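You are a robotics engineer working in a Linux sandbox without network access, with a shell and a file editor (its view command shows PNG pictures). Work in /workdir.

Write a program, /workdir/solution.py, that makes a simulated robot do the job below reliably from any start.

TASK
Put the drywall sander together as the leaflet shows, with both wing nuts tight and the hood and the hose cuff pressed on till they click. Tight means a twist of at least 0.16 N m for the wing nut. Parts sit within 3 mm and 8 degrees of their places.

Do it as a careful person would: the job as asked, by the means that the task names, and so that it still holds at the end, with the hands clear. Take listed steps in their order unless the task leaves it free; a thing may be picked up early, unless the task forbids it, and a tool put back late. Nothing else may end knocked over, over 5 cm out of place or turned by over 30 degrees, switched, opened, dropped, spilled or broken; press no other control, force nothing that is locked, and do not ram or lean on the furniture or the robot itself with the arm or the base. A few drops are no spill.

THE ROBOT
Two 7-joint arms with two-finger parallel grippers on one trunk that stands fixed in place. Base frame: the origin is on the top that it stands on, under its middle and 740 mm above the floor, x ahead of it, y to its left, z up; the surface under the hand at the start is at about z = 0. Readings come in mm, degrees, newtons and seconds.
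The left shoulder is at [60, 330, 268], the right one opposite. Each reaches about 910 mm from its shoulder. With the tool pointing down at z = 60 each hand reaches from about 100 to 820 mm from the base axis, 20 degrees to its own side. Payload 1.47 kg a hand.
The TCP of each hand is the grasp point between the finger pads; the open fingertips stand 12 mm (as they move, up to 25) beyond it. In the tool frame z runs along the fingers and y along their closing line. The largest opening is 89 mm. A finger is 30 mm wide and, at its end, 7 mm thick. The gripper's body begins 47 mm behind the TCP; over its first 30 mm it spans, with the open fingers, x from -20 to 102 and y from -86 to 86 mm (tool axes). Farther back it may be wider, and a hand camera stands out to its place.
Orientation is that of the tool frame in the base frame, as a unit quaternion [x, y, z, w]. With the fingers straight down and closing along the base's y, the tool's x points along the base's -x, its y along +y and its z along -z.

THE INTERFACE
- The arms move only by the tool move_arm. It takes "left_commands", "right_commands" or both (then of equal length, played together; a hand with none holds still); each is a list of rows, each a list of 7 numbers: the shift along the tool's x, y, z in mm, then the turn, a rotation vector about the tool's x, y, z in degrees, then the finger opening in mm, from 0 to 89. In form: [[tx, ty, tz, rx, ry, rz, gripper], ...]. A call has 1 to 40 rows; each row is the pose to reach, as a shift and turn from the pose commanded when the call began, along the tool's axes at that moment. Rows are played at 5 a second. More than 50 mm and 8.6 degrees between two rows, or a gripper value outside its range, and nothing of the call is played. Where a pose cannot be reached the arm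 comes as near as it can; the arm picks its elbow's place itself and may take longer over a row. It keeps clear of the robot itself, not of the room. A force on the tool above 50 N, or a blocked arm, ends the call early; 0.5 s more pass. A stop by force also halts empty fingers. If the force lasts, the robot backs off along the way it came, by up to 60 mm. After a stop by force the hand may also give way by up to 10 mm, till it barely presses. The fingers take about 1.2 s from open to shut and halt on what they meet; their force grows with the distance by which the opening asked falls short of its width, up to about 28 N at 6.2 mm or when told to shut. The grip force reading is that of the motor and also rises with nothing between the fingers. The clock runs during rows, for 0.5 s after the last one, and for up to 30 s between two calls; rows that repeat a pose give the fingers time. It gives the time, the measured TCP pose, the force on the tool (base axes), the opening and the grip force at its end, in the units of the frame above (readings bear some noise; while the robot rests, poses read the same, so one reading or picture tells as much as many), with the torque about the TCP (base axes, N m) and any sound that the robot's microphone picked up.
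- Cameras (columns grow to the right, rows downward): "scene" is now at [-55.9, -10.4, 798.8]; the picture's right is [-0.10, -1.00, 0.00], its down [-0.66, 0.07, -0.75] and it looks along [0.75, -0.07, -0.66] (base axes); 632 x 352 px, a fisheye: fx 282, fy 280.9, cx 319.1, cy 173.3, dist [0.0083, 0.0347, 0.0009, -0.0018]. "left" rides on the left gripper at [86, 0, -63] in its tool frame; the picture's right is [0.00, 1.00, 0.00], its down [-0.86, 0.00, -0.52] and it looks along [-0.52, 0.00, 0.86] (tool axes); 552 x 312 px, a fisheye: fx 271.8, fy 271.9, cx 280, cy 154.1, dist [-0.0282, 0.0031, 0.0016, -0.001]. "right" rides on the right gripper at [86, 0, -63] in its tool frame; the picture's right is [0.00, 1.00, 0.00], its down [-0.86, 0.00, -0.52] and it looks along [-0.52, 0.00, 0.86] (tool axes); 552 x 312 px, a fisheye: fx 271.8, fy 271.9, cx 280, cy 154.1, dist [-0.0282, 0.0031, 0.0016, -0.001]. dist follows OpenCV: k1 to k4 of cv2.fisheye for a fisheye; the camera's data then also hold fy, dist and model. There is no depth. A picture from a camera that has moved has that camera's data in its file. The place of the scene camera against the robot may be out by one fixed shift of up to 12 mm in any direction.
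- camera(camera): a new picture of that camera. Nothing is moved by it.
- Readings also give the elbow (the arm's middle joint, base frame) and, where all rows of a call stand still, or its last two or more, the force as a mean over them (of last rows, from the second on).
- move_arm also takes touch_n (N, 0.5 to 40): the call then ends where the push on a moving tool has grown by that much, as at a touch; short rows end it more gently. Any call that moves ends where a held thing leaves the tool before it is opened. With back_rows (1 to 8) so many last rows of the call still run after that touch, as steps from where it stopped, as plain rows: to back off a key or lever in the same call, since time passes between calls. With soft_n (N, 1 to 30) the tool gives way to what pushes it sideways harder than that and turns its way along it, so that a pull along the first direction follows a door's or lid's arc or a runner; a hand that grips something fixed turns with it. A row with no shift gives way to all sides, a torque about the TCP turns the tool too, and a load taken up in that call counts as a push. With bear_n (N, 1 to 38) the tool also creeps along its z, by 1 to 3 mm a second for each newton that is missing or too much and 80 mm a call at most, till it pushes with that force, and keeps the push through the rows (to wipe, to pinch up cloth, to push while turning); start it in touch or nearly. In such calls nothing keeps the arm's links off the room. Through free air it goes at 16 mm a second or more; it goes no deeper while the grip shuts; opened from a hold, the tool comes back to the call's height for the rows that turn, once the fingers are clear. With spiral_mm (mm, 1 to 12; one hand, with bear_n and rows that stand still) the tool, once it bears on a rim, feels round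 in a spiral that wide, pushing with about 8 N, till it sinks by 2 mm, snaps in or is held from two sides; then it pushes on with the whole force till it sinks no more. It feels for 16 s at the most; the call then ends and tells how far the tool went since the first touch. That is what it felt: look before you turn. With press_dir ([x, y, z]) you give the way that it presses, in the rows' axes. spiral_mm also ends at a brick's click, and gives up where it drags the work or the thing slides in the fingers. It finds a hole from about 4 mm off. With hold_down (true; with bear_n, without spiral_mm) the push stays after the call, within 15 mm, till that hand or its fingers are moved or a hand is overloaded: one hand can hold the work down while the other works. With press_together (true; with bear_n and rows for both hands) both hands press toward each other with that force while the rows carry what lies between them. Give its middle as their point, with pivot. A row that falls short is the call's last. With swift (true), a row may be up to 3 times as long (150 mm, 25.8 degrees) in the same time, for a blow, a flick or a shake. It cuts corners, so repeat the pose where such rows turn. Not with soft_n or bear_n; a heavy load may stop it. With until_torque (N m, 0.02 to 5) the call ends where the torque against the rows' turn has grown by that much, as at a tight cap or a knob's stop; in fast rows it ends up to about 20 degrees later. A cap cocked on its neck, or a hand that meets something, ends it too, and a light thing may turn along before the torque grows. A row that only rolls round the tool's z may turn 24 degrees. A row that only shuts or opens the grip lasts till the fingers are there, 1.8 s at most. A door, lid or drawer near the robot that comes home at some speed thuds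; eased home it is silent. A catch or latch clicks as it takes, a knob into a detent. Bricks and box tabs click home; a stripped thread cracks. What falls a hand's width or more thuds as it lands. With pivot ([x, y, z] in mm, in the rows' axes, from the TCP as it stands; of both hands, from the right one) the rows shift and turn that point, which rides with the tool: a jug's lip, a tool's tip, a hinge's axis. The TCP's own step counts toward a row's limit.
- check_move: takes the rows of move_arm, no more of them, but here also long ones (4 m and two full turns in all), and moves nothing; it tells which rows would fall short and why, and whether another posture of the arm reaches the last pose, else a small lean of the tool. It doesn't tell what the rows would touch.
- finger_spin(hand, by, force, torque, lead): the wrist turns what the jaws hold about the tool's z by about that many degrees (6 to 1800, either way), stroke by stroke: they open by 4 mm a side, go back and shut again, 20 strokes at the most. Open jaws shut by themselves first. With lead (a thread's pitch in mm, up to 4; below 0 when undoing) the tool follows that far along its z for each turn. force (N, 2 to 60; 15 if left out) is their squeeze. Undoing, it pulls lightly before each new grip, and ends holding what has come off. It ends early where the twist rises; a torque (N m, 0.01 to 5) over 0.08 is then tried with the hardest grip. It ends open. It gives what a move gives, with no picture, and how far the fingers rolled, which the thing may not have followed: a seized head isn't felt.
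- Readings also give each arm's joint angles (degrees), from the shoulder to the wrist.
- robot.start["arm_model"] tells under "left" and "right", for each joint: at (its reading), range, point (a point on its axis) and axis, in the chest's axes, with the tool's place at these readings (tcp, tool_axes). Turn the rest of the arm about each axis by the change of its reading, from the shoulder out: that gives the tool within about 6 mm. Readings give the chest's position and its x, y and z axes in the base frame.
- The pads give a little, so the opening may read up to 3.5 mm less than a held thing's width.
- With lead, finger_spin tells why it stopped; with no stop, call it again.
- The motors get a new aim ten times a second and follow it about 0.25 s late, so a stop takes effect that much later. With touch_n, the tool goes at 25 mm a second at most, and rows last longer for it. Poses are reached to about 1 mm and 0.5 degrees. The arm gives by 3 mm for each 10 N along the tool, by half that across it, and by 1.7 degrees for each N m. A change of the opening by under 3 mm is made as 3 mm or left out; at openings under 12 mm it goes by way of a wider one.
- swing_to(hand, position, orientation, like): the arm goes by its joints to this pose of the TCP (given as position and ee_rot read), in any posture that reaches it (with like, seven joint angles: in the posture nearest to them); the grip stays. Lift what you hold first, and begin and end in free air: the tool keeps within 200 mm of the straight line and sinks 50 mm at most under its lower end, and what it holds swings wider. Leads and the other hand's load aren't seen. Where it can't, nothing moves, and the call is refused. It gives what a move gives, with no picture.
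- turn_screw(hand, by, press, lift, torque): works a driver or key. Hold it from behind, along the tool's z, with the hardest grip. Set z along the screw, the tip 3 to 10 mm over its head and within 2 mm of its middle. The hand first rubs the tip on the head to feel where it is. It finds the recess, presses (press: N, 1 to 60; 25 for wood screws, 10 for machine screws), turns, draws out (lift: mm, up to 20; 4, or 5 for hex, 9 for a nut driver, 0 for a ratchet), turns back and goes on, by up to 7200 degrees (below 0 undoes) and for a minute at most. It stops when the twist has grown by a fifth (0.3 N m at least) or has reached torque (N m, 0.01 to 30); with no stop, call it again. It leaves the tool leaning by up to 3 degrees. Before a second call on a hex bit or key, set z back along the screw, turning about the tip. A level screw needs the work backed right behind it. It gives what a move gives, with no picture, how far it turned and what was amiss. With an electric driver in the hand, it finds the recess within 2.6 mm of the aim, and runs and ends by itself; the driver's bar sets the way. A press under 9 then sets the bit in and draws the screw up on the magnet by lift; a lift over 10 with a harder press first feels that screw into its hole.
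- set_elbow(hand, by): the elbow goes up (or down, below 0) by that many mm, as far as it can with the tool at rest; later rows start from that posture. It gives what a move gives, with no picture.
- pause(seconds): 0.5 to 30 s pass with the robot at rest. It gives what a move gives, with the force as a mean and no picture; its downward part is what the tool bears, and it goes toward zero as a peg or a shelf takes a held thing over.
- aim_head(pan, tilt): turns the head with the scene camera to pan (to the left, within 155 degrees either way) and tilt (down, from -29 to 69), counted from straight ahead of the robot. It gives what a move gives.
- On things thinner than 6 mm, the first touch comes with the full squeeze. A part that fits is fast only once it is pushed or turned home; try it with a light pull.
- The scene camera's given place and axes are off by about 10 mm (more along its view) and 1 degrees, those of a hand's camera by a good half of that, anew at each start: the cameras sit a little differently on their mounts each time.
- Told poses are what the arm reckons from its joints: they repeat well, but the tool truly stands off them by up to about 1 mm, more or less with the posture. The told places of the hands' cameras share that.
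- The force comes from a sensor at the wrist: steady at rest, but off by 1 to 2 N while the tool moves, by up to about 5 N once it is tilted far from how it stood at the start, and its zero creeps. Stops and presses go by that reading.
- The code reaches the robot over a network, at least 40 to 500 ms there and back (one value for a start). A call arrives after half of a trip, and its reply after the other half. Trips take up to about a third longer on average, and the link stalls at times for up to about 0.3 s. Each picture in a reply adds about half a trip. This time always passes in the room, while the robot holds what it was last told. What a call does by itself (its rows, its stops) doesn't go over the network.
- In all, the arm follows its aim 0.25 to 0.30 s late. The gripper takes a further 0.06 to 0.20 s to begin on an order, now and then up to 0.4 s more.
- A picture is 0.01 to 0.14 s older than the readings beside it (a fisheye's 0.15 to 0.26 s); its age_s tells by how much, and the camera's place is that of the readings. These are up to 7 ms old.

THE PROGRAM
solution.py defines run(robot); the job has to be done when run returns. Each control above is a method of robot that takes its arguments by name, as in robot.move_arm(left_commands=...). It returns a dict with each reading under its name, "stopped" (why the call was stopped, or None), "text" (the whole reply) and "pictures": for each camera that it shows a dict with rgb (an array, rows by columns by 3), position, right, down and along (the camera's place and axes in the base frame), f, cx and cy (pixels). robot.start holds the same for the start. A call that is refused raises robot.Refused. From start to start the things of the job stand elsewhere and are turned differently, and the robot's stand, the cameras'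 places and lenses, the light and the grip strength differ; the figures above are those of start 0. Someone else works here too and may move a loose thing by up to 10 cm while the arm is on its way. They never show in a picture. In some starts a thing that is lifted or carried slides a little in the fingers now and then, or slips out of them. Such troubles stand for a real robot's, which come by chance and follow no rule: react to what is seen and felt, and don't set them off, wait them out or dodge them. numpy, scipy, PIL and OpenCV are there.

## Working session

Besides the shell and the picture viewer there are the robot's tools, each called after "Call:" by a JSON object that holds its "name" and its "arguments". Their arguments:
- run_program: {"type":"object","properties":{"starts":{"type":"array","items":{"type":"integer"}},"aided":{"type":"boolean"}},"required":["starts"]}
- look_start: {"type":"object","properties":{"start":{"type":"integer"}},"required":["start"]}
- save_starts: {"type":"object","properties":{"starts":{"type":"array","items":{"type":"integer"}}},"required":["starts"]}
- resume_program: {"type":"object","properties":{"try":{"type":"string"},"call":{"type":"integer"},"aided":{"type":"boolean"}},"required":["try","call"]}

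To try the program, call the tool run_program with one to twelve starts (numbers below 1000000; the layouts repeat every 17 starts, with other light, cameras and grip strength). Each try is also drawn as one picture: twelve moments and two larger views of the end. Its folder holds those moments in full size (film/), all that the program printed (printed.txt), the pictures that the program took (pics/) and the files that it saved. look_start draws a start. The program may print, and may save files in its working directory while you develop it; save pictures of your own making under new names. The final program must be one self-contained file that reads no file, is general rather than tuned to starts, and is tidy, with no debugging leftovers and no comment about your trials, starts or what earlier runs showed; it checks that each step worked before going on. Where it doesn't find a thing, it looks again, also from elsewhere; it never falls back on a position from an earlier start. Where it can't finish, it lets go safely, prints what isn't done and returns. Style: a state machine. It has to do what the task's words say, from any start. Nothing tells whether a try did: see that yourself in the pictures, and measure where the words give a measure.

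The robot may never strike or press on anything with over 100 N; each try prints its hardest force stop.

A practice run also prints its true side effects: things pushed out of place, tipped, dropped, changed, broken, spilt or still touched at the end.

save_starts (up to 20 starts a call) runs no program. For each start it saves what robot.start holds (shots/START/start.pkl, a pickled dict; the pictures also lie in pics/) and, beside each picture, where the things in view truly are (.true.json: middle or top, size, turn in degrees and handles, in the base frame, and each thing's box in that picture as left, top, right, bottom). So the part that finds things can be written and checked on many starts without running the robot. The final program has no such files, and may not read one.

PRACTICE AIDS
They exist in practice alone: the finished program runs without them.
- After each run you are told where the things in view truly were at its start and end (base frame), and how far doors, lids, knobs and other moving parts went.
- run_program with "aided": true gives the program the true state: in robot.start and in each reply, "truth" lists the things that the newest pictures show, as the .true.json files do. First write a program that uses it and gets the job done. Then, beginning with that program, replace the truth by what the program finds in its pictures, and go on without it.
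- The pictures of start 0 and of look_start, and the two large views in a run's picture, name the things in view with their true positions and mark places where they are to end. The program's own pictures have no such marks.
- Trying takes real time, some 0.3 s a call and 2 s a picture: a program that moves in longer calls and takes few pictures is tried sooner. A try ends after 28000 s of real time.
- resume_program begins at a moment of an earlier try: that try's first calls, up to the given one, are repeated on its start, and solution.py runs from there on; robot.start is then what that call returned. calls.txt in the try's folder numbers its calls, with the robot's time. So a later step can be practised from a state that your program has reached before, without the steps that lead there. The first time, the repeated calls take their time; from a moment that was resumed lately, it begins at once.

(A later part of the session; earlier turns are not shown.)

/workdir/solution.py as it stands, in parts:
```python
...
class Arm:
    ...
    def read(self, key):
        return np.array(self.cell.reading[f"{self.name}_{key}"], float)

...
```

```bash
cd /workdir; cat dev/debug.py dev/build.py dev/ed.py dev/off.py dev/pl.py dev/top.py dev/vis.py dev/mock.py; ls; ls runs | tail -20
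```

```text
import pickle,time,traceback,builtins
np.set_printoptions(precision=1,suppress=True,linewidth=200)
NAMES={'sander plate':PLATE,'clamp bar':BAR,'wing nut':NUT,'dust grid':GRID,'sander hood':HOOD,'suction ring':RING,'hose cuff':CUFF,'sander hood board':BOARD,'sander parts board':BOARD}
DBG=dict(pics=[],truth=[],state='',t=0,n=0,swings=0,plans=[],sum=[])
MAXSB=6
LOG=open('log.txt','w')
def log(*a): builtins.print(f"[{DBG['t']:.0f}s c{time.process_time():.0f} #{DBG['n']}]",*a,file=LOG,flush=True)
def print(*a): log('!!',*a); builtins.print(f"[{DBG['t']:.0f}s #{DBG['n']}]",*a)
class Spy:
    def __init__(s,r): s.r=r; s.Refused=r.Refused; s.start=r.start
    def __getattr__(s,n):
        f=getattr(s.r,n)
        def g(**k):
            try: o=f(**k)
            except s.Refused as e: log('   REFUSED',n,e,np.round(k.get('like',[]))); raise
            DBG['n']+=1; DBG['t']=o.get('time_s',DBG['t'])
            if n=='check_move' and 'fall short' in o['text']: log('   check:',o['text'][o['text'].find('('):][:150])
            if n=='swing_to': DBG['swings']+=1
            if o.get('truth'): DBG['truth']=o['truth']
            if o.get('stopped') and 'as much as was asked' not in o['stopped'] and 'amount asked' not in o['stopped']: print('   STOP',o['stopped'][:120])
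            for l in o['text'].splitlines():
                if l.startswith('heard'): log('   SOUND',l); DBG['sum'].append(l[7:])
            return o
        return g
def hook(cls,name):
    def deco(f):
        old=getattr(cls,name); setattr(cls,name,lambda s,*a,**k:f(old,s,*a,**k))
    return deco
def roomdump(r): return [(t.shape.name,t.place,t.seat) for t in r.things]
@hook(Arm,'picture')
def _(old,a):
    p=old(a); ok,j=cv2.imencode('.png',p.data['rgb'])
    DBG['pics'].append(dict(p.data,rgb=j,tool=p.tool,width=p.opening,arm=a.name,mount=a.mount,truth=DBG['truth'],state=DBG['state'],time=DBG['t'],n=DBG['n'],room=roomdump(a.cell.room))); return p
@hook(Arm,'finish')
def _(old,a,path,rest=0):
    pred=a.chain.follow(a.joints[None],path)[-1,0]; old(a,path,rest)
    if not np.abs(pred-a.joints).max()<15: log('   posture off',pred,a.joints)
@hook(Arm,'travel')
def _(old,a,goal,then=(),rest=0):
    try: return old(a,goal,then,rest)
    except Blocked as e: log('   blocked:',e,a.joints,goal[:3,3],tool_angles(goal)[0],round(tool_angles(goal)[1])); raise
def true_of(th):
    ts=[t for t in DBG['truth'] if NAMES.get(t['name']) is th.shape and 'centre' in t]
    if not ts or th.place is None: return ''
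    t=min(ts,key=lambda t:np.linalg.norm(t['centre']-th.middle))
    return f"err {th.middle-t['centre']} true yaw {t['yaw']} tilt {t['tilt']}"
def desc(th): return f"{th.shape.name} "+('?' if th.place is None else f"{th.middle} yaw {heading(th.place[:3,0]):.1f} tilt {angle_between(th.place[:3,2],UP):.0f} {true_of(th)}")
_ref=refine
def refine(*a,**k):
    r=_ref(*a,**k); DBG['ref']=r; return r
_loc=locate
def locate(*a,**k):
    r=_loc(*a,**k); DBG['match']=round(float(r.match),2); return r
@hook(Eyes,'measure')
def _(old,s,arm,part): old(s,arm,part); log('measured',arm.name[0],desc(part),'match',DBG['match'])
@hook(Eyes,'confirm')
def _(old,s,arm,part):
    try: old(s,arm,part)
    finally: r=DBG['ref']; log('  confirm %.2f'%r.match,apply(r.place,part.shape.middle)-part.middle)
@hook(Eyes,'measure_plate')
def _(old,s,arm): r=old(s,arm); log('plate',arm.name[0],desc(s.plate),'match %.2f'%DBG['ref'].match); return r
@hook(Eyes,'seek')
def _(old,s,arm,near):
    miss=[p for p in s.room.loose() if p.place is None]; old(s,arm,near); log('SEEK',near,[desc(p) for p in miss])
@hook(Eyes,'calibrate')
def _(old,s,arm,pics): old(s,arm,pics); log('mount',arm.name,arm.mount[:3,3],turn_vector(arm.mount).round(2).tolist(),len(pics))
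@hook(Eyes,'survey')
def _(old,s,**k): old(s,**k); log('surveyed; missing',[t.shape.name for t in s.room.things if t.place is None],'boards',len(s.room.all(BOARD)))
@hook(Planner,'plan')
def _(old,s,part,fav):
    DBG['plans'].append(dict(room=roomdump(s.room),part=s.room.things.index(part),fav=fav.name,n=DBG['n'],joints=[a.joints for a in s.arms]))
    p=old(s,part,fav)
    if p: g=p.grasp; T=part.place@g.tool; log('plan',g.arm.name[0],'seats' if p.seats else 'places',len(p.seats or p.places),f'w {g.width:.0f}/{g.opening:.0f} lean {lean_angles(-T[:3,2]):.0f} tool',g.tool[:3,3],*([p.places[0][:3,3],'tilt %.0f'%lean_angles(p.places[0][:3,2])] if p.places else []),'descents',len(s.descents))
    return p
@hook(Hand,'take')
def _(old,s,part,g):
    try: old(s,part,g)
    finally: log('  take width',s.arm.width)
@hook(Hand,'lower')
def _(old,s,goal,force,slow=12.0):
    r=old(s,goal,force,slow); log('    lower',s.arm.tool[:3,3],'touch' if r else '-','goal z %.1f'%goal[2,3],'w',s.arm.width); DBG['low']=DBG.get('low',0)+1; return r
@hook(Hand,'find_ledge')
def _(old,s,e,fit): r=old(s,e,fit); log('  ledge %+.1f'%(r[2,3]-e[2,3])); DBG['ledge']=r[2,3]; DBG['low']=0; return r
@hook(Hand,'insert')
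def _(old,s,seats): r=old(s,seats); log('  inserted, depth %.1f'%(DBG['ledge']-s.arm.tool[2,3])); DBG['sum'].append(f"{s.arm.load.part.shape.name.split()[-1]}:{DBG['low']-1}"); return r
@hook(Hand,'catch_wings')
def _(old,s):
    r=old(s)
    if r: log('    wings risen',r)
    return r
@hook(Hand,'twist')
def _(old,s): r=old(s); DBG.setdefault('tw',[]).append(round(float(r),2)); return r
@hook(Hand,'screw_down')
def _(old,s):
    try: r=old(s); log('  screwed %.2f'%r); DBG['sum'].append('T%.2f/%.1f'%(DBG['tw'][-1],r)); return r
    finally: log('  twists',DBG.pop('tw',0))
@hook(Hand,'press_on')
def _(old,s,part,place): r=old(s,part,place); log('  pressed',r,'stood %.1f over'%(place[2,3]-part.place[2,3])); return r
for st in State:
    @hook(Job,st.name.lower())
    def _(old,s,st=st):
        DBG['state']=st.name+' '+(s.part.shape.name if s.part else '')
        if st in(State.PICK,State.FIT,State.SCREW,State.PRESS,State.RESTAGE,State.RECOVER): log(st.name)
        return old(s)
@hook(Job,'after_setback')
def _(old,s,state,trouble):
    if not isinstance(trouble,Setback): log(traceback.format_exc()); print('BUG',repr(trouble))
    DBG['sb']=DBG.get('sb',0)+1
    r=old(s,state,trouble)
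    return State.FINISH if r and DBG['sb']>=MAXSB else r
def run(robot):
    j=Job(Spy(robot)); c=j.cell
    try: j.run()
    finally:
        pickle.dump(dict(pics=DBG['pics'],plans=DBG['plans'],room=roomdump(c.room),mounts={a.name:a.mount for a in c.arms},start={k:v for k,v in robot.start.items() if k!='pictures'}),open('data.pkl','wb'))
        print('cpu %.0f'%time.process_time(),'swings',DBG['swings'],*DBG['sum'])
import sys,glob
src=''.join(open(f).read() for f in sorted(glob.glob('/workdir/src/*.py')))
open('/workdir/solution.py','w').write(src+''.join('\n\n'+open(f).read() for f in sys.argv[1:]))
def sub(f,a,b):
    f='/workdir/src/'+f; t=open(f).read(); assert t.count(a)==1,(f,a,t.count(a)); open(f,'w').write(t.replace(a,b))
def between(f,a,b,new):
    """replace from a up to (not including) b; b None = end"""
    f='/workdir/src/'+f; t=open(f).read(); assert t.count(a)==1,(f,a,t.count(a)); i=t.index(a); j=len(t) if b is None else t.index(b,i+1)
    open(f,'w').write(t[:i]+new+t[j:])
import sys,pickle,numpy as np,time,cv2
sys.path[:0]=['/workdir','/workdir/dev']
import solution as S, vis
np.set_printoptions(precision=1,suppress=True,linewidth=200)
class FA:
    def __init__(s,name): s.name=name; s.mount=np.eye(4); s.calibrated=False
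def load(run):
    d=pickle.load(open(f'/workdir/runs/{run}/data.pkl','rb')); arms={n:FA(n) for n in('left','right')}; d['arms']=arms
    return d
def pic(d,i,cal=None):
    p=d['pics'][i]; a=d['arms'][p['arm']]; a.tool=p['tool']; a.width=p['width']
    if cal: a.mount=d['mounts'][a.name]; a.calibrated=True
    return S.Picture(p,a)
def room(d): 
    out={}
    for n,P in d['room']: out.setdefault(n,[]).append(P)
    return out
import os; os.chdir('/tmp')
from off import *
import mock
SH={s.name:s for s in vars(S).values() if isinstance(s,S.Shape)}
def job(roomlist,start=0):
    j=S.Job(mock.Mock(S,start)); r=j.room; r.things=[t for t in r.things if t.shape in(S.COLUMN,S.OVERHEAD,S.ARM_BASE)]
    for n,P,*seat in roomlist:
        if SH[n] in (S.COLUMN,S.OVERHEAD,S.ARM_BASE): continue
        t=S.Thing(SH[n],P); t.seat=seat[0] if seat else None; r.things.append(t)
        if t.shape is S.PLATE: r.plate=t
    return j
def simulate(j):
    out=[]
    for j.step in range(8):
        j.choose(); part=j.part
        for k in range(4):
            t=time.process_time(); p=j.planner.plan(part,j.arm); t=time.process_time()-t
            if not p: out.append(f'{part.shape.name.split()[-1]}:FAIL({t:.0f}s)'); part.seat=j.room.seats(part.shape)[0]; break
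            g=p.grasp; T=part.place@g.tool; j.arm=g.arm
            if p.seats: part.seat=p.seats[0]; out.append(f'{part.shape.name.split()[-1]}:{g.arm.name[0]}'+(f'({t:.0f}s)' if t>2 else '')); break
            out.append(f'[{g.arm.name[0]} w{g.width:.0f}/{g.opening:.0f} l{S.lean_angles(-T[:3,2]):.0f} t{S.lean_angles(p.places[0][:3,2]):.0f} {t:.0f}s]'); part.place=S.settled(part.shape,p.places[0])
        j.room.move_plate(j.room.plate.place)
    return ' '.join(out)
if __name__=='__main__':
    for run in sys.argv[1:]:
        d=load(run); print(run,simulate(job(d['plans'][0]['room'] if 'plans' in d else d['room'])),flush=True)
from pl import *
def topview(room,c,half=90,sc=2.2,tools=(),name=''):
    ch=S.Chart((c[0],c[1],0),(half,half),sc); im=np.full(ch.shape+(3,),90,np.uint8)
    col={S.BOARD:(120,170,200),S.RIM:(40,80,140),S.NUT:(230,230,230),S.CUFF:(0,0,0),S.RING:(0,0,220),S.BAR:(220,80,0),S.HOOD:(220,80,0),S.GRID:(255,255,255)}
    for t in sorted(room.things,key=lambda t:t.shape not in(S.BOARD,)):
        if t.place is None or t.shape is S.OVERHEAD: continue
        im[ch.shadow(t.shape.solids,t.place)>0]=col.get(t.shape,(150,150,150))
    for T,o in tools:
        for s in S.finger_solids(o)[::3]:
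            cv2.polylines(im,[cv2.convexHull(ch.cells(S.apply(T,s.corners)).astype(np.int32))],True,(0,255,0))
    im=np.ascontiguousarray(im.transpose(1,0,2)[::-1,::-1]); cv2.putText(im,name,(3,14),0,.5,(0,255,255),1); return im
if __name__=='__main__':
    ims=[]
    for run in sys.argv[1:]:
        d=load(run); j=job(d['room'])
        n=min(j.room.all(S.NUT),key=lambda n:n.middle[2]); print(run,n.middle,n.place[:3,2],n.place[2,:3])
        ims.append(topview(j.room,n.middle,name=run))
    vis.sheet(ims,3)
import numpy as np, cv2, pickle
def project(p,P):
    P=np.asarray(P,float); d=P-p['position']
    x=d@p['right'];y=d@p['down'];z=d@p['along']
    r=np.hypot(x,y)+1e-12; th=np.arctan2(r,z); k=p['dist']; t2=th*th
    td=th*(1+t2*(k[0]+t2*(k[1]+t2*(k[2]+t2*k[3]))))
    return np.stack([p['cx']+p['f']*td*x/r,p['cy']+p['fy']*td*y/r],-1)
def ray(p,uv):
    uv=np.asarray(uv,float); a=(uv[...,0]-p['cx'])/p['f']; b=(uv[...,1]-p['cy'])/p['fy']
    td=np.hypot(a,b)+1e-12; th=td.copy(); k=p['dist']
    for _ in range(8):
        t2=th*th; th=td/(1+t2*(k[0]+t2*(k[1]+t2*(k[2]+t2*k[3]))))
    s=np.sin(th)/td
    return (a*s)[...,None]*p['right']+(b*s)[...,None]*p['down']+np.cos(th)[...,None]*p['along']
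def plane(p,o,ex,ey,w,h,s):
    u,v=np.meshgrid((np.arange(int(w*s))+.5)/s-w/2,(np.arange(int(h*s))+.5)/s-h/2)
    uv=project(p,np.array(o)+u[...,None]*np.array(ex)+v[...,None]*np.array(ey)).astype(np.float32)
    return cv2.remap(p['rgb'][...,::-1].copy(),uv[...,0],uv[...,1],cv2.INTER_CUBIC)
def load(f): return pickle.load(open(f,'rb'))
def crop(p,c,half,out=400,name=None):
    """virtual pinhole view centred on point c, half-width in mm at c"""
    al=np.array(c,float)-p['position']; d=np.linalg.norm(al); al/=d
    ex=p['right']-al*(p['right']@al); ex/=np.linalg.norm(ex); ey=np.cross(al,ex)
    im=plane(p,c,-ex,-ey,2*half,2*half,out/(2*half)+1e-9)
    if name: cv2.putText(im,name,(3,14),0,.5,(0,255,255),1)
    return im
def sheet(ims,n,f='/workdir/pics/a.png'):
    h=max(i.shape[0] for i in ims); w=max(i.shape[1] for i in ims)
    ims=[cv2.copyMakeBorder(i,0,h-i.shape[0],0,w-i.shape[1],0) for i in ims]
    ims+= [np.zeros_like(ims[0])]*(-len(ims)%n)
    cv2.imwrite(f,np.vstack([np.hstack(ims[i:i+n]) for i in range(0,len(ims),n)]))
import pickle,json,numpy as np,sys,copy
from scipy.spatial.transform import Rotation
def truth(i):
    out={}
    for c in('scene','left','right'):
        for t in json.load(open(f'/workdir/shots/{i}/pics/000_{c}.true.json'))['things']:
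            if 'yaw' in t: out[(t['name'],tuple(t['centre']))]=t
    return list(out.values())
class Mock:
    class Refused(Exception): pass
    def __init__(s,S,i):
        s.S=S; s.start=pickle.load(open(f'/workdir/shots/{i}/start.pkl','rb')); s.start['truth']=truth(i); s.start["text"]=""; s.r=dict(s.start); s.rows=0
        s.ch={h:S.Chain(s.start['arm_model'][h],S.shift(0,0,268)) for h in('left','right')}
        for h in s.ch: s.set(h,np.array(s.start[h+'_joint angles']))
    def set(s,h,q):
        T=s.ch[h].forward(q[None])[0][0]; s.r=dict(s.r,stopped=None)
        s.r[h+'_joint angles']=list(q); s.r[h+'_position']=list(T[:3,3]); s.r[h+'_ee_rot']=list(Rotation.from_matrix(T[:3,:3]).as_quat())
    def move_arm(s,**k):
        S=s.S
        for h in s.ch:
            rows=k.get(h+'_commands')
            if rows:
                assert len(rows)<=40
                q=np.array(s.r[h+'_joint angles']); T=s.ch[h].forward(q[None])[0][0]
                path=[T@S.shift(*r[:3])@S.spin(*r[3:6]) for r in rows]
                for A,B in zip([T]+path,path):
                    d,a=S.gap(A,B); assert d<=50 and a<=24,(d,a)
                Q=s.ch[h].follow(q[None],path); s.rows+=len(rows)+3
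                assert not np.isnan(Q).any()
                s.set(h,Q[-1,0]); s.r[h+'_grip_width']=rows[-1][6]
        return s.r
    def swing_to(s,hand,position,orientation,like): s.set(hand,np.array(like)); return s.r
    def check_move(s,**k): return {'text':'every row is in reach'}
    def camera(s,camera): return dict(s.r,pictures={camera:{}})
if __name__=='__main__':
    sys.path.insert(0,'/workdir'); import solution as S,os
    os.chdir('/tmp')
    for i in map(int,sys.argv[1:]):
        m=Mock(S,i); print('==',i); S.run(m); print(m.rows/5,'s')
dev
pics
runs
shots
solution.py
src
start0
037_start0
037_start1
037_start2
037_start3
037_start4
037_start5
037_start6
037_start7
037_start8
038_start0
038_start4
038_start7
039_start1
039_start2
039_start3
039_start4
039_start6
039_start7
039_start8
039_start9
```

```bash
cd /workdir; sed -i 's/    return S.Picture(p,a)/    if np.asarray(p["rgb"]).ndim<3: p=dict(p,rgb=cv2.imdecode(p["rgb"],1))\n    return S.Picture(p,a)/' dev/off.py; python3 dev/build.py dev/debug.py; python3 -m pyflakes solution.py 2>/dev/null | head; python3 -c "import ast;ast.parse(open('solution.py').read())"
```

```text
(no output)
```

Call:
{"name": "run_program", "arguments": {"starts": [0,5,9], "aided": true}}

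```text
start 0: the program ran to its end; ended at 753 s after 474 calls; force stops 0; side effects: none; picture: runs/040_start0/film.png
truly, at the start (base frame, mm): sander plate middle [397.0, 150.0, 17.0], turned -70.0 degrees; clamp bar middle [405.0, -115.0, 11.0], turned -90.0 degrees; dust grid middle [301.0, 474.0, 17.0], turned -92.0 degrees; clamp bar middle [414.0, -167.0, 11.0], turned 72.0 degrees; suction ring middle [424.0, -230.0, 15.0], turned 178.0 degrees; wing nut middle [214.0, -248.0, 8.0], turned 53.0 degrees; sander hood middle [406.0, 471.0, 46.0], turned -92.0 degrees; wing nut middle [269.0, -168.0, 13.0], turned 95.0 degrees; hose cuff middle [281.0, -261.0, 26.0], turned 77.0 degrees; sander hood board middle [361.0, 472.0, 6.0], turned -92.0 degrees; sander parts board middle [360.0, -185.0, 6.0], turned -90.0 degrees; sander leaflet middle [608.0, 202.0, 133.0], turned -88.0 degrees
truly, at the end (base frame, mm): sander plate middle [397.0, 151.0, 17.0], turned -70.0 degrees; clamp bar middle [437.0, 38.0, 19.0], turned -70.0 degrees; dust grid middle [301.0, 474.0, 17.0], turned -92.0 degrees; clamp bar middle [354.0, 265.0, 19.0], turned 110.0 degrees; suction ring middle [420.0, -223.0, 15.0], turned 180.0 degrees; wing nut middle [361.0, -108.0, 17.0], turned -60.0 degrees; sander hood middle [406.0, 471.0, 46.0], turned -92.0 degrees; wing nut middle [410.0, -136.0, 17.0], turned 0.0 degrees; hose cuff middle [278.0, -258.0, 26.0], turned 79.0 degrees; orange crew t-shirt middle [192.0, 843.0, 44.0], its own corners (two of the hem, then the upper outer ends) [[98.0, 835.0, 3.0], [202.0, 862.0, 2.0], [111.0, 714.0, 12.0], [123.0, 902.0, 1.0]], the middle of its top edge [302.0, 811.0, 4.0], 12% lying open; sander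 hood board middle [361.0, 472.0, 6.0], turned -92.0 degrees
[149s #98] fit: the clamp bar sticks on its way in
[161s #102]    STOP stopped in row 7 (right hand): the held thing left the tool; the commanded pose is now the measured one
[161s #102] recover: the clamp bar slipped out of the fingers
[401s #253] restage: the wing nut slipped out of the fingers
[527s #333] pick: the fingers did not close rightly on the wing nut
[662s #422] fit: the seat for the wing nut is not where it was seen
[733s #465] fit: the seat for the wing nut is not where it was seen
[733s #465] not done: wing nut, wing nut, dust grid, hood, suction ring, hose cuff
[753s #474] cpu 59 swings 11 bar:2 bar:1

start 5: the program ran to its end; ended at 889 s after 558 calls; force stops 0; side effects: none; picture: runs/040_start5/film.png
truly, at the start (base frame, mm): sander plate middle [385.0, 167.0, 17.0], turned -58.0 degrees; clamp bar middle [408.0, -74.0, 11.0], turned -90.0 degrees; dust grid middle [309.0, 524.0, 17.0], turned -58.0 degrees; clamp bar middle [415.0, -191.0, 11.0], turned -83.0 degrees; suction ring middle [271.0, -242.0, 15.0], turned -7.0 degrees; wing nut middle [220.0, -142.0, 8.0], turned 45.0 degrees; sander hood middle [411.0, 511.0, 46.0], turned -85.0 degrees; wing nut middle [211.0, -211.0, 8.0], turned -112.0 degrees; hose cuff middle [354.0, -238.0, 26.0], turned 89.0 degrees; sander leaflet middle [618.0, 161.0, 133.0], turned -92.0 degrees; sander hood board middle [367.0, 507.0, 6.0], turned -85.0 degrees; sander parts board middle [363.0, -145.0, 6.0], turned -90.0 degrees; finishing trowel middle [870.0, -200.0, 174.0], turned -90.0 degrees
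truly, at the end (base frame, mm): sander plate middle [385.0, 167.0, 17.0], turned -58.0 degrees; clamp bar middle [321.0, 268.0, 19.0], turned -57.0 degrees; dust grid middle [309.0, 524.0, 17.0], turned -58.0 degrees; clamp bar middle [450.0, 65.0, 19.0], turned -58.0 degrees; suction ring middle [272.0, -242.0, 15.0], turned -7.0 degrees; wing nut middle [413.0, -95.0, 13.0], turned -150.0 degrees; sander hood middle [411.0, 511.0, 46.0], turned -85.0 degrees; wing nut middle [340.0, -142.0, 13.0], turned 110.0 degrees; hose cuff middle [355.0, -239.0, 26.0], turned 89.0 degrees; orange crew t-shirt middle [192.0, 893.0, 44.0], its own corners (two of the hem, then the upper outer ends) [[98.0, 885.0, 3.0], [202.0, 912.0, 2.0], [111.0, 764.0, 12.0], [123.0, 952.0, 1.0]], the middle of its top edge [302.0, 861.0, 4.0], 12% lying open; sander hood board middle [367.0, 507.0, 6.0], turned -85.0 degrees
[564s #370] restage: the wing nut does not come to stand as it should
[647s #412] restage: the wing nut does not come to stand as it should
[693s #438] restage: the wing nut does not come to stand as it should
[750s #472] restage: the wing nut does not come to stand as it should
[842s #529] restage: the wing nut does not come to stand as it should
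[883s #554] restage: the wing nut does not come to stand as it should
[883s #554] not done: wing nut, wing nut, dust grid, hood, suction ring, hose cuff
[889s #557] cpu 78 swings 21 bar:1 bar:1

start 9: the program ran to its end; ended at 1026 s after 580 calls; force stops 0; side effects: none; picture: runs/040_start9/film.png
truly, at the start (base frame, mm): sander plate middle [260.0, 81.0, 17.0], turned -110.0 degrees; clamp bar middle [416.0, -144.0, 11.0], turned -89.0 degrees; dust grid middle [312.0, 469.0, 17.0], turned -87.0 degrees; clamp bar middle [417.0, -214.0, 11.0], turned -89.0 degrees; suction ring middle [408.0, -294.0, 15.0], turned 116.0 degrees; wing nut middle [329.0, -166.0, 14.0], turned 180.0 degrees; sander hood middle [448.0, 487.0, 32.0], turned 91.0 degrees; wing nut middle [206.0, -144.0, 8.0], turned -82.0 degrees; hose cuff middle [324.0, -291.0, 36.0], turned -89.0 degrees; sander leaflet middle [621.0, 91.0, 133.0], turned -89.0 degrees; sander parts board middle [372.0, -215.0, 6.0], turned -89.0 degrees; sander hood board middle [372.0, 472.0, 6.0], turned -87.0 degrees
truly, at the end (base frame, mm): sander plate middle [263.0, 82.0, 17.0], turned -111.0 degrees; clamp bar middle [219.0, -31.0, 19.0], turned -112.0 degrees; dust grid middle [263.0, 83.0, 25.0], turned 69.0 degrees; clamp bar middle [308.0, 194.0, 19.0], turned -112.0 degrees; suction ring middle [407.0, -280.0, 15.0], turned 117.0 degrees; wing nut middle [307.0, 194.0, 34.0], turned 61.0 degrees; sander hood middle [395.0, 471.0, 32.0], turned 100.0 degrees; wing nut middle [219.0, -30.0, 34.0], turned 115.0 degrees; hose cuff middle [323.0, -279.0, 36.0], turned -88.0 degrees; orange crew t-shirt middle [192.0, 843.0, 44.0], its own corners (two of the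 hem, then the upper outer ends) [[98.0, 835.0, 3.0], [203.0, 862.0, 2.0], [112.0, 714.0, 12.0], [123.0, 902.0, 1.0]], the middle of its top edge [302.0, 811.0, 4.0], 12% lying open; sander hood board middle [372.0, 472.0, 6.0], turned -87.0 degrees
[264s #172] pick: the fingers did not close rightly on the wing nut
[571s #332] pick: the fingers did not close rightly on the wing nut
[888s #497] pick: the fingers met something on their way to the hood
[914s #515] pick: the fingers met something on their way to the hood
[954s #534] pick: the fingers met something on their way to the hood
[1022s #577] pick: the fingers met something on their way to the hood
[1022s #577] not done: hood, suction ring, hose cuff
[1026s #580] cpu 86 swings 26 bar:1 bar:2 nut:1 T0.33/6.0 nut:2 T0.32/6.0 grid:2
```

```bash
cd /workdir/runs; cat 040_start0/log.txt | cut -c1-220
```

```text
[58s c5 #48] mount left [-3.5  0.1  2.2] [-0.23, -0.19, 0.32] 9
[87s c6 #67] mount right [  3.5   0.5 -10.4] [-0.19, -0.31, 0.13] 9
[87s c14 #67] surveyed; missing [] boards 2
[108s c14 #74] measured r clamp bar [ 413.2 -166.1   11. ] yaw 71.6 tilt 0 err [-0.8  0.9  0. ] true yaw 72.0 tilt 0 match 0.98
[108s c14 #74] plan r seats 4 w 26/42 lean 0 tool [ 0.   0.  27.4] descents 1
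[108s c14 #74] PICK
[115s c15 #80] plate r plate [396.  150.8  17. ] yaw 110.3 tilt 0 err [-1.   0.8  0. ] true yaw -70.0 tilt 0 match 0.65
[122s c15 #87]   confirm 0.98 [ 0.2 -0.4 -0.1]
[130s c15 #90]   take width 25.9
[130s c15 #90] FIT
[140s c15 #94]     lower [352.4 268.4  60.3] touch goal z 57.0 w 25.9
[140s c15 #94]   ledge -0.2
[144s c15 #96]     lower [354.2 263.9  57.8] - goal z 56.3 w 25.9
[147s c15 #97]     lower [354.5 263.4  43.2] touch goal z 35.0 w 25.9
[149s c15 #98]     lower [354.6 263.2  43.1] touch goal z 32.0 w 25.9
[149s c15 #98] !! fit: the clamp bar sticks on its way in
[149s c15 #98] RECOVER
[161s c16 #102] !!    STOP stopped in row 7 (right hand): the held thing left the tool; the commanded pose is now the measured one
[161s c16 #102] !! recover: the clamp bar slipped out of the fingers
[161s c16 #102] RECOVER
[165s c16 #104]    blocked: the right arm has no posture for that pose [ -6.2 -21.6  32.6 152.6  16.2  46.6 -16.8] [ 278.8 -204.9  231.7] [ 15.6 -26.8   0. ] -150
[169s c17 #110] SEEK [ 359.5 -184.2  131.2] ['clamp bar [ 360.9 -180.2   10.9] yaw 120.6 tilt 0 err [-0.1  0.8 -0.1] true yaw 121.0 tilt 0']
[174s c17 #116] measured r clamp bar [ 404.5 -114.2   11.1] yaw 90.0 tilt 0 err [-0.5  0.8  0.1] true yaw -90.0 tilt 0 match 1.0
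[174s c17 #116] plan r seats 4 w 26/42 lean 0 tool [ 0.   0.  27.4] descents 1
[174s c17 #116] PICK
[180s c18 #122] plate r plate [396.  151.9  17. ] yaw 110.2 tilt 0 err [-1.   0.9  0. ] true yaw -70.0 tilt 0 match 0.91
[187s c18 #126]   confirm 0.97 [-0.1  0.  -0.1]
[194s c18 #129]   take width 25.9
[194s c18 #129] FIT
[201s c18 #133]     lower [435.9  44.3  61.7] touch goal z 58.0 w 25.9
[201s c18 #133]   ledge +0.2
[204s c18 #135]     lower [437.5  39.4  61.6] touch goal z 57.7 w 25.9
[208s c18 #137]     lower [437.   38.1  57.8] - goal z 57.7 w 25.9
[210s c18 #138]     lower [436.6  37.9  43.2] touch goal z 36.4 w 25.9
[210s c18 #138]   inserted, depth 18.5
[215s c18 #141]    blocked: the right arm has no posture for that pose [ 12.2  20.1  35.  111.5 -14.4  52.7  34.3] [ 308.5 -199.4  110.5] [  6.2 -16.9   0. ] -160
[226s c18 #152] measured r clamp bar [ 360.6 -180.6   11.1] yaw 120.5 tilt 0 err [-0.4  0.4  0.1] true yaw 121.0 tilt 0 match 0.98
[226s c18 #152] plan r seats 2 w 26/42 lean 0 tool [ 0.   0.  27.4] descents 1
[226s c18 #152] PICK
[235s c19 #161] plate r plate [395.8 151.9  17. ] yaw 110.1 tilt 0 err [-1.2  0.9  0. ] true yaw -70.0 tilt 0 match 0.87
[243s c20 #165]   confirm 0.98 [ 0.2 -0.1 -0.1]
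[250s c20 #168]   take width 25.9
[250s c20 #168] FIT
[259s c20 #172]     lower [352.9 269.8  61.8] touch goal z 58.3 w 25.9
[259s c20 #172]   ledge -0.0
[263s c20 #174]     lower [355.  264.9  57.7] - goal z 57.8 w 25.9
[266s c20 #175]     lower [355.  264.6  43. ] touch goal z 36.5 w 25.9
[266s c20 #175]   inserted, depth 18.8
[271s c20 #178]    blocked: the right arm has no posture for that pose [ 76.6  46.2 -21.1  67.9  16.1  68.6  35.6] [ 168.5 -209.5   94.4] [-10.5 -12.5   0. ] 140
[271s c20 #178]    blocked: the right arm has no posture for that pose [ 76.6  46.2 -21.1  67.9  16.1  68.6  35.6] [ 223.8 -305.2   94.4] [16.1  2.8 -0. ] -80
[277s c20 #184]    blocked: the right arm has no posture for that pose [ 67.4 -35.  -13.1 169.3 -21.6  59.6 151.1] [ 224.9 -237.8  111.4] [ 6.2 -7.4  0. ] 40
[277s c20 #184]    blocked: the right arm has no posture for that pose [ 67.4 -35.  -13.1 169.3 -21.6  59.6 151.1] [ 228.2 -244.7  111.4] [ 1.7 -9.5  0. ] 10
[277s c20 #184]    blocked: the right arm has no posture for that pose [ 67.4 -35.  -13.1 169.3 -21.6  59.6 151.1] [ 219.8 -233.8  111.4] [ 8.8 -4.1  0. ] 65
[286s c21 #188] measured r wing nut [ 213.6 -247.2    7.1] yaw 162.2 tilt 92 err [-0.4  0.8 -0.9] true yaw 53.0 tilt 90 match 0.86
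[286s c22 #188] plan l places 6 w 21/28 lean 3 tool [-19.1   2.5  10.5] [ 351.8 -165.9   13.5] tilt 90 descents 15
[294s c22 #190]    posture off [ 53.  -83.8 -50.3 107.6 -69.  124.9 -51.3] [-25.4 -12.6 -35.8 114.5  -7.5  76.  -99.2]
[312s c25 #197] measured l wing nut [ 214.1 -247.8    7.1] yaw -139.0 tilt 93 err [ 0.1  0.2 -0.9] true yaw 53.0 tilt 90 match 0.88
[312s c26 #197] plan l places 6 w 21/28 lean 3 tool [-19.3   0.   10.5] [ 361.6 -148.8   13.5] tilt 90 descents 15
[312s c26 #197] PICK
[319s c26 #201]   confirm 0.72 [-1.3  0.1 -0. ]
[325s c26 #204]   take width 21.1
[325s c26 #204] RESTAGE
[336s c26 #207]     lower [ 359.5 -159.5   35. ] touch goal z 27.0 w 20.9
[346s c27 #217] measured l wing nut [ 360.8 -159.8   13.1] yaw 156.9 tilt 93 err [-0.2  0.2  0.1] true yaw -10.0 tilt 90 match 0.88
[346s c28 #217] plan l places 6 w 21/37 lean 3 tool [-18.6  -5.   10.5] [ 351.8 -165.9   13.5] tilt 90 descents 16
[346s c28 #217] PICK
[353s c28 #221]   confirm 0.63 [ 1.7 -0.  -0. ]
[360s c28 #224]   take width 21.1
[360s c28 #224] RESTAGE
[368s c28 #227]     lower [ 363.4 -163.5   34.1] touch goal z 25.9 w 21.1
[384s c30 #243] SEEK [ 356.1 -158.5   13.3] ['suction ring [ 424.1 -229.6   15. ] yaw -2.4 tilt 0 err [0.1 0.4 0. ] true yaw 178.0 tilt 0']
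[384s c30 #243] measured l wing nut [ 356.1 -158.5   13.3] yaw -62.6 tilt 94 err [-0.9  0.5  0.3] true yaw 129.0 tilt 90 match 1.0
[384s c31 #243] plan l places 6 w 21/37 lean 4 tool [-18.9  -5.1  10.4] [ 351.8 -165.9   13.5] tilt 90 descents 17
[384s c31 #243] PICK
[390s c31 #247]   confirm 0.66 [-0.4  1.  -0. ]
[397s c31 #250]   take width 21.1
[397s c31 #250] RESTAGE
[401s c31 #253] !! restage: the wing nut slipped out of the fingers
[401s c31 #253] RECOVER
[409s c32 #261] SEEK [ 362.7 -162.9  142.1] ['wing nut [ 348.  -170.7   16.6] yaw 30.1 tilt 0 err [-0.  -0.7 -0.4] true yaw -150.0 tilt 0']
[415s c32 #263]    blocked: the right arm has no posture for that pose [-25.4 -12.8 -35.7 114.7  -7.7  75.9 -99.3] [ 224.2 -205.5  100.4] [ 10.6 -12.4   0. ] -139
[415s c32 #263]    blocked: the right arm has no posture for that pose [-25.4 -12.8 -35.7 114.7  -7.7  75.9 -99.3] [ 213.8 -188.   100.4] [  5.8 -15.3   0. ] -159
[415s c32 #263]    blocked: the right arm has no posture for that pose [-25.4 -12.8 -35.7 114.7  -7.7  75.9 -99.3] [ 240.  -218.5  100.4] [14.2 -8.   0. ] -119
[415s c32 #263]    blocked: the right arm has no posture for that pose [-25.4 -12.8 -35.7 114.7  -7.7  75.9 -99.3] [ 210.  -167.9  100.4] [  0.2 -16.3   0. ] -179
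[415s c32 #263]    blocked: the right arm has no posture for that pose [-25.4 -12.8 -35.7 114.7  -7.7  75.9 -99.3] [ 259.3 -225.3  100.4] [16.1 -2.6  0. ] -99
[435s c34 #274] measured l wing nut [ 269.5 -168.    13.1] yaw -65.0 tilt 95 err [ 0.5 -0.   0.1] true yaw 95.0 tilt 90 match 0.91
[435s c35 #274] plan l places 6 w 21/28 lean 5 tool [-18.6   7.1  10.4] [ 417.9 -127.4   13.5] tilt 90 descents 21
[435s c35 #274] PICK
[444s c35 #278]   confirm 0.66 [ 0.3  1.8 -0. ]
[451s c35 #281]   take width 21.1
[451s c35 #281] RESTAGE
[458s c35 #284]     lower [ 415.  -139.9   34. ] touch goal z 26.6 w 21.1
[474s c37 #300] SEEK [ 412.9 -135.9   13.1] ['wing nut [ 346.9 -170.8   16.5] yaw 29.4 tilt 0 err [-1.1 -0.8 -0.5] true yaw -150.0 tilt 0']
[474s c37 #300] measured l wing nut [ 412.9 -135.9   13.1] yaw 121.8 tilt 92 err [-0.1  0.1  0.1] true yaw -50.0 tilt 90 match 0.67
[474s c38 #300] plan l places 6 w 21/37 lean 3 tool [-18.6  -5.   10.5] [ 417.9 -127.4   13.5] tilt 90 descents 15
[474s c38 #300] PICK
[480s c38 #304]   confirm 0.84 [-0.3  1.2  0. ]
[487s c38 #307]   take width 20.9
[487s c38 #307] RESTAGE
[493s c38 #310]     lower [ 406.5 -129.6   33.9] touch goal z 25.9 w 20.9
[509s c40 #326] SEEK [ 411.8 -135.8   13.1] ['wing nut [ 347.1 -170.7   16.5] yaw 29.9 tilt 0 err [-0.9 -0.7 -0.5] true yaw -150.0 tilt 0']
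[509s c40 #326] measured l wing nut [ 411.8 -135.8   13.1] yaw 122.0 tilt 92 err [-0.2  0.2  0.1] true yaw -49.0 tilt 90 match 0.71
[509s c43 #326] plan l places 3 w 38/54 lean 40 tool [-21.1  -4.9  19.7] [ 407.1 -131.2    8.9] tilt 23 descents 22
[509s c43 #326] PICK
[519s c43 #330]   confirm 0.38 [ 3.   2.3 -0. ]
[527s c43 #333]   take width 53.3
[527s c43 #333] !! pick: the fingers did not close rightly on the wing nut
[527s c43 #333] RECOVER
[547s c45 #348] SEEK [ 411.8 -135.8   13.1] ['wing nut [ 411.  -105.8   13.6] yaw 18.3 tilt 91 err [-1.   1.2  0.6] true yaw -160.0 tilt 90']
[557s c47 #360] SEEK [ 411.7 -106.4   13.6] ['wing nut [ 340.5 -165.9   16.5] yaw 31.9 tilt 0 err [-1.5 -0.9 -0.5] true yaw -148.0 tilt 0']
[557s c47 #360] measured r wing nut [ 411.7 -106.4   13.6] yaw 0.4 tilt 96 err [-0.3  0.6  0.6] true yaw -160.0 tilt 90 match 0.67
[557s c48 #360] plan r places 6 w 21/37 lean 6 tool [-18.8  -7.2  10.3] [ 415.1 -143.3   13.5] tilt 90 descents 19
[557s c48 #360] PICK
[566s c48 #364]   confirm 0.81 [-0.1 -0.   0. ]
[573s c48 #367]   take width 21.6
[573s c48 #367] RESTAGE
[579s c48 #370]     lower [ 416.3 -131.5   34.4] touch goal z 26.6 w 21.1
[589s c49 #380] measured r wing nut [ 407.7 -135.3   13.8] yaw 37.9 tilt 88 err [-0.3  0.7  0.8] true yaw -150.0 tilt 90 match 0.84
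[589s c52 #380] plan r places 3 w 37/53 lean 36 tool [-19.9  -5.5  18.8] [ 409.4 -130.2    8.9] tilt 23 descents 21
[589s c52 #380] PICK
[596s c52 #384]   confirm 0.61 [ 0.1  0.6 -0. ]
[604s c52 #387]   take width 37.2
[604s c52 #387] RESTAGE
[615s c52 #391]     lower [ 408.1 -117.5   35.1] touch goal z 27.9 w 37.2
[624s c53 #401] measured r wing nut [ 408.5 -127.5   16.5] yaw 75.1 tilt 0 err [-1.5  1.5 -0.5] true yaw 75.0 tilt 0 match 0.82
[624s c54 #401] plan r seats 27 w 3/19 lean 0 tool [ 0.  0. 39.] descents 1
[624s c54 #401] PICK
[631s c54 #407] plate r plate [396.2 152.   17. ] yaw 110.2 tilt 0 err [-0.8  1.   0. ] true yaw -70.0 tilt 0 match 0.67
[636s c54 #411]   confirm 0.76 [ 0.  -0.3  0. ]
[643s c54 #414]   take width 3.6
[643s c54 #414] FIT
[654s c54 #418]     lower [436.5  35.   73.7] - goal z 70.2 w 3.6
[661s c54 #421]     lower [440.7  45.1  73.4] - goal z 70.2 w 3.6
[662s c54 #422] !! fit: the seat for the wing nut is not where it was seen
[662s c54 #422] RECOVER
[677s c55 #427]     lower [ 410.4 -134.2   45.5] touch goal z 39.7 w 3.6
[693s c57 #443] SEEK [ 341.3 -164.4   16.5] ['suction ring [ 419.7 -221.9   14.9] yaw 0.6 tilt 0 err [-0.3  1.1 -0.1] true yaw 180.0 tilt 0']
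[693s c57 #443] measured r wing nut [ 341.3 -164.4   16.5] yaw 31.9 tilt 0 err [-0.7  0.6 -0.5] true yaw -148.0 tilt 0 match 0.98
[693s c58 #443] plan r seats 27 w 3/19 lean 0 tool [ 0.  0. 39.] descents 1
[693s c58 #443] PICK
[700s c58 #449] plate r plate [396.2 151.7  17. ] yaw 110.1 tilt 0 err [-0.8  0.7  0. ] true yaw -70.0 tilt 0 match 0.69
[705s c58 #453]   confirm 0.61 [-0.4  0.1 -0. ]
[712s c58 #456]   take width 3.6
[712s c58 #456] FIT
[725s c58 #461]     lower [436.6  34.7  73.2] - goal z 69.6 w 3.6
[732s c58 #464]     lower [440.2  44.7  72.8] - goal z 69.6 w 3.6
[733s c58 #465] !! fit: the seat for the wing nut is not where it was seen
[733s c58 #465] !! not done: wing nut, wing nut, dust grid, hood, suction ring, hose cuff
[744s c59 #469]     lower [ 359.9 -108.8   46.6] touch goal z 39.1 w 3.6
[753s c59 #474] !! cpu 59 swings 11 bar:2 bar:1
```

```bash
cd /workdir/runs; cat 040_start5/log.txt | cut -c1-200 | head -90
```

```text
[70s c5 #53] mount left [-4.5  3.7 13.5] [-0.03, -0.16, -0.27] 9
[99s c6 #72] mount right [-0.2  0.7  6.4] [-0.2, -0.55, 0.27] 9
[99s c13 #72] surveyed; missing [] boards 2
[125s c14 #83] measured r clamp bar [408.6 -73.6  11.1] yaw 90.4 tilt 0 err [0.6 0.4 0.1] true yaw -90.0 tilt 0 match 0.97
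[125s c14 #83] plan r seats 4 w 26/42 lean 0 tool [ 0.   0.  27.4] descents 1
[125s c14 #83] PICK
[132s c14 #89] plate r plate [386.2 167.7  17. ] yaw 122.6 tilt 0 err [ 1.2  0.7 -0. ] true yaw -58.0 tilt 0 match 0.64
[137s c15 #93]   confirm 0.98 [-0.3 -0.3 -0.1]
[145s c15 #96]   take width 25.8
[145s c15 #96] FIT
[154s c15 #100]     lower [318.2 273.4  61.9] - goal z 58.0 w 25.8
[161s c15 #103]     lower [323.9 264.8  61.9] touch goal z 58.0 w 25.8
[161s c15 #103]   ledge +0.4
[164s c15 #105]     lower [321.1 268.5  57.9] - goal z 57.9 w 25.8
[167s c15 #106]     lower [321.  268.3  43.3] touch goal z 36.6 w 25.8
[167s c15 #106]   inserted, depth 18.6
[179s c15 #115] measured r clamp bar [ 416.3 -190.8   11. ] yaw 96.6 tilt 0 err [1.3 0.2 0. ] true yaw -83.0 tilt 0 match 0.98
[179s c15 #115] plan r seats 2 w 26/42 lean 0 tool [ 0.   0.  27.4] descents 1
[179s c15 #115] PICK
[186s c16 #121] plate r plate [386.  167.3  17. ] yaw 122.6 tilt 0 err [1.  0.3 0. ] true yaw -58.0 tilt 0 match 0.87
[196s c16 #128]   confirm 0.97 [-0.5 -0.1 -0.1]
[204s c16 #131]   take width 25.8
[204s c16 #131] FIT
[212s c16 #135]     lower [447.4  70.3  61.8] touch goal z 58.2 w 25.8
[212s c16 #135]   ledge +0.1
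[215s c16 #137]     lower [450.4  66.4  57.4] - goal z 57.8 w 25.8
[218s c16 #138]     lower [450.3  65.9  43.3] touch goal z 36.5 w 25.8
[218s c16 #138]   inserted, depth 18.5
[223s c16 #141]    blocked: the right arm has no posture for that pose [ 63.4  23.3 -20.5 104.   10.   54.7   6.4] [ 154.1 -202.8   94.3] [ -2.2 -16.2   0. ] 172
[223s c16 #141]    blocked: the right arm has no posture for that pose [ 63.4  23.3 -20.5 104.   10.   54.7   6.4] [ 214.7 -269.5   94.3] [16.3  0.6 -0. ] -88
[223s c16 #141]    blocked: the right arm has no posture for that pose [ 63.4  23.3 -20.5 104.   10.   54.7   6.4] [ 234.7 -265.2   94.3] [15.1  6.2 -0. ] -68
[227s c16 #144]    blocked: the right arm has no posture for that pose [ 72.2 -30.7  -9.  167.8 -20.6  55.6 146.3] [ 221.5 -199.   111.3] [ 7.6 -5.9  0. ] 52
[227s c16 #144]    blocked: the right arm has no posture for that pose [ 72.2 -30.7  -9.  167.8 -20.6  55.6 146.3] [ 226.1 -205.1  111.3] [ 3.7 -8.9  0. ] 22
[227s c16 #144]    blocked: the right arm has no posture for that pose [ 72.2 -30.7  -9.  167.8 -20.6  55.6 146.3] [ 215.7 -196.3  111.3] [ 9.4 -2.1  0. ] 77
[230s c17 #148]    check: (row 3: the arm would meet the robot's body; short by 12.0 mm and 4.0 degrees; no clear posture reaches the last pose from here; it does with the tool
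[230s c17 #149]    check: (row 3: the arm would meet the robot's body; short by 12.0 mm and 4.0 degrees; no clear posture reaches the last pose from here; it does with the tool
[230s c17 #150]    check: (row 3: the arm would meet the robot's body; short by 12.0 mm and 4.0 degrees; no clear posture reaches the last pose from here; it does with the tool
[230s c17 #151]    check: (row 3: the arm would meet the robot's body; short by 12.0 mm and 4.0 degrees; no clear posture reaches the last pose from here; it does with the tool
[235s c18 #155]    check: (row 11: the arm would meet the robot's body; short by 20.0 mm and 3.0 degrees; no clear posture reaches the last pose from here; it does with the too
[235s c18 #156]    check: (row 4: the arm would meet the robot's body; short by 31.0 mm and 8.0 degrees; no clear posture reaches the last pose from here; it does with the tool
[235s c18 #157]    check: (row 4: the arm would meet the robot's body; short by 31.0 mm and 8.0 degrees; no clear posture reaches the last pose from here; it does with the tool
[235s c18 #158]    check: (row 10: the arm would meet the robot's body; short by 20.0 mm and 3.0 degrees; no clear posture reaches the last pose from here; it does with the too
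[235s c18 #159]    check: (row 8: the arm would meet the robot's body; short by 19.0 mm and 0.0 degrees; no clear posture reaches the last pose from here; it does with the tool
[235s c18 #160]    check: (row 13: the arm would meet the robot's body; short by 19.0 mm and 0.0 degrees; no clear posture reaches the last pose from here; it does with the too
[235s c19 #161]    check: (row 12: the arm would meet the robot's body; short by 33.0 mm and 6.0 degrees; no clear posture reaches the last pose from here; it does with the too
[240s c19 #165]    check: (row 24: the arm would meet the robot's body; short by 19.0 mm and 0.0 degrees; no clear posture reaches the last pose from here; it does with the too
[240s c19 #166]    check: (row 3: the arm would meet the robot's body; short by 9.0 mm and 3.0 degrees; no clear posture reaches the last pose from here; it does with the tool 
[240s c19 #167]    check: (row 3: the arm would meet the robot's body; short by 9.0 mm and 3.0 degrees; no clear posture reaches the last pose from here; it does with the tool 
[240s c19 #168]    check: (row 9: the arm would meet the robot's body; short by 20.0 mm and 3.0 degrees; no clear posture reaches the last pose from here; it does with the tool
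[240s c19 #169]    check: (row 7: the arm would meet the robot's body; short by 19.0 mm and 0.0 degrees; no clear posture reaches the last pose from here; it does with the tool
[240s c20 #170]    check: (row 12: the arm would meet the robot's body; short by 19.0 mm and 0.0 degrees; no clear posture reaches the last pose from here; it does with the too
[247s c20 #174]    check: (row 7: the arm would meet the robot's body; short by 26.0 mm and 8.0 degrees; no clear posture reaches the last pose from here; it does with the tool
[247s c20 #174]    blocked: no clear way for the right arm [117.6 -91.9 -42.8 151.  -55.7 114.1  59.8] [ 125.7 -205.   231.7] [ -4.1 -30.7   0. ] 172
[252s c20 #180] SEEK [ 211.6 -210.6    7.5] ['suction ring [ 272.  -241.6   14.9] yaw -1.8 tilt 0 err [ 1.   0.4 -0.1] true yaw -7.0 tilt 0']
[252s c20 #180] measured r wing nut [ 211.6 -210.6    7.5] yaw 156.9 tilt 90 err [ 0.6  0.4 -0.5] true yaw -112.0 tilt 90 match 0.96
[252s c22 #180] plan l places 6 w 38/45 lean 0 tool [-16.9  -1.5  24. ] [ 331.5 -150.4   13.5] tilt 90 descents 16
[255s c22 #182]    REFUSED swing_to it found no way there; nothing moved [ 64. -81.  -1. 168. -28.  94. 112.]
[255s c22 #183]    check: (row 1: the arm would meet the robot's body; short by 14.0 mm and 4.0 degrees; another posture of the arm reaches the last pose)
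[255s c22 #184]    check: (row 1: the arm would meet the robot's body; short by 14.0 mm and 4.0 degrees; another posture of the arm reaches the last pose)
[283s c24 #197] measured l wing nut [ 210.6 -209.1    7.1] yaw 81.0 tilt 96 err [-0.4  1.9 -0.9] true yaw -112.0 tilt 90 match 0.89
[283s c26 #197] plan l places 6 w 38/45 lean 2 tool [-18.9  -0.4  21.6] [ 344.8 -152.8   13.5] tilt 90 descents 16
[283s c26 #197] PICK
[293s c26 #201]   confirm 0.80 [ 0.1 -1.4  0. ]
[301s c26 #204]   take width 38.1
[301s c26 #204] RESTAGE
[310s c26 #207]     lower [ 334.8 -133.8   33. ] touch goal z 26.6 w 38.1
[322s c27 #217] measured l wing nut [ 336.1 -143.4   13.2] yaw 22.9 tilt 92 err [-0.9  0.6  0.2] true yaw -151.0 tilt 90 match 0.81
[322s c28 #217] plan l places 6 w 21/37 lean 2 tool [-18.2  -4.9  10.4] [ 334.3 -152.8   13.5] tilt 90 descents 15
[322s c28 #217] PICK
[328s c29 #221]   confirm 0.94 [ 0.6  0.3 -0. ]
[335s c29 #224]   take width 20.7
[335s c29 #224] RESTAGE
[342s c29 #227]     lower [ 343.8 -146.    33.6] touch goal z 25.7 w 20.7
[353s c30 #237] measured l wing nut [ 337.4 -143.    13.4] yaw -33.3 tilt 91 err [-0.6  1.   0.4] true yaw 150.0 tilt 90 match 0.8
[353s c31 #237] plan l places 6 w 21/37 lean 3 tool [-18.4  -5.   10.5] [ 334.3 -152.8   13.5] tilt 90 descents 15
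[353s c31 #237] PICK
[360s c31 #241]   confirm 0.79 [-0.1  0.2 -0. ]
[367s c31 #244]   take width 21.1
[367s c31 #244] RESTAGE
[373s c31 #247]     lower [ 343.6 -146.    33.8] touch goal z 26.1 w 21.1
[384s c32 #257] measured l wing nut [ 341.4 -145.5   13.1] yaw 160.1 tilt 93 err [-0.6  0.5  0.1] true yaw -30.0 tilt 90 match 0.87
[384s c34 #257] plan l places 6 w 21/37 lean 3 tool [-18.5   5.   10.5] [ 331.5 -150.4   13.5] tilt 90 descents 15
[384s c34 #257] PICK
[391s c34 #261]   confirm 0.92 [-0.8 -0.3 -0. ]
[398s c34 #264]   take width 21.1
[398s c34 #264] RESTAGE
[405s c34 #267]     lower [ 336.6 -139.8   33.8] touch goal z 26.2 w 21.1
[416s c35 #277] measured l wing nut [ 337.3 -141.6   13.6] yaw -56.6 tilt 92 err [-1.7  1.4  0.6] true yaw 130.0 tilt 90 match 0.84
[416s c36 #277] plan l places 6 w 21/37 lean 4 tool [-18.6  -5.   10.5] [ 334.3 -152.8   13.5] tilt 90 descents 15
[416s c36 #277] PICK
```

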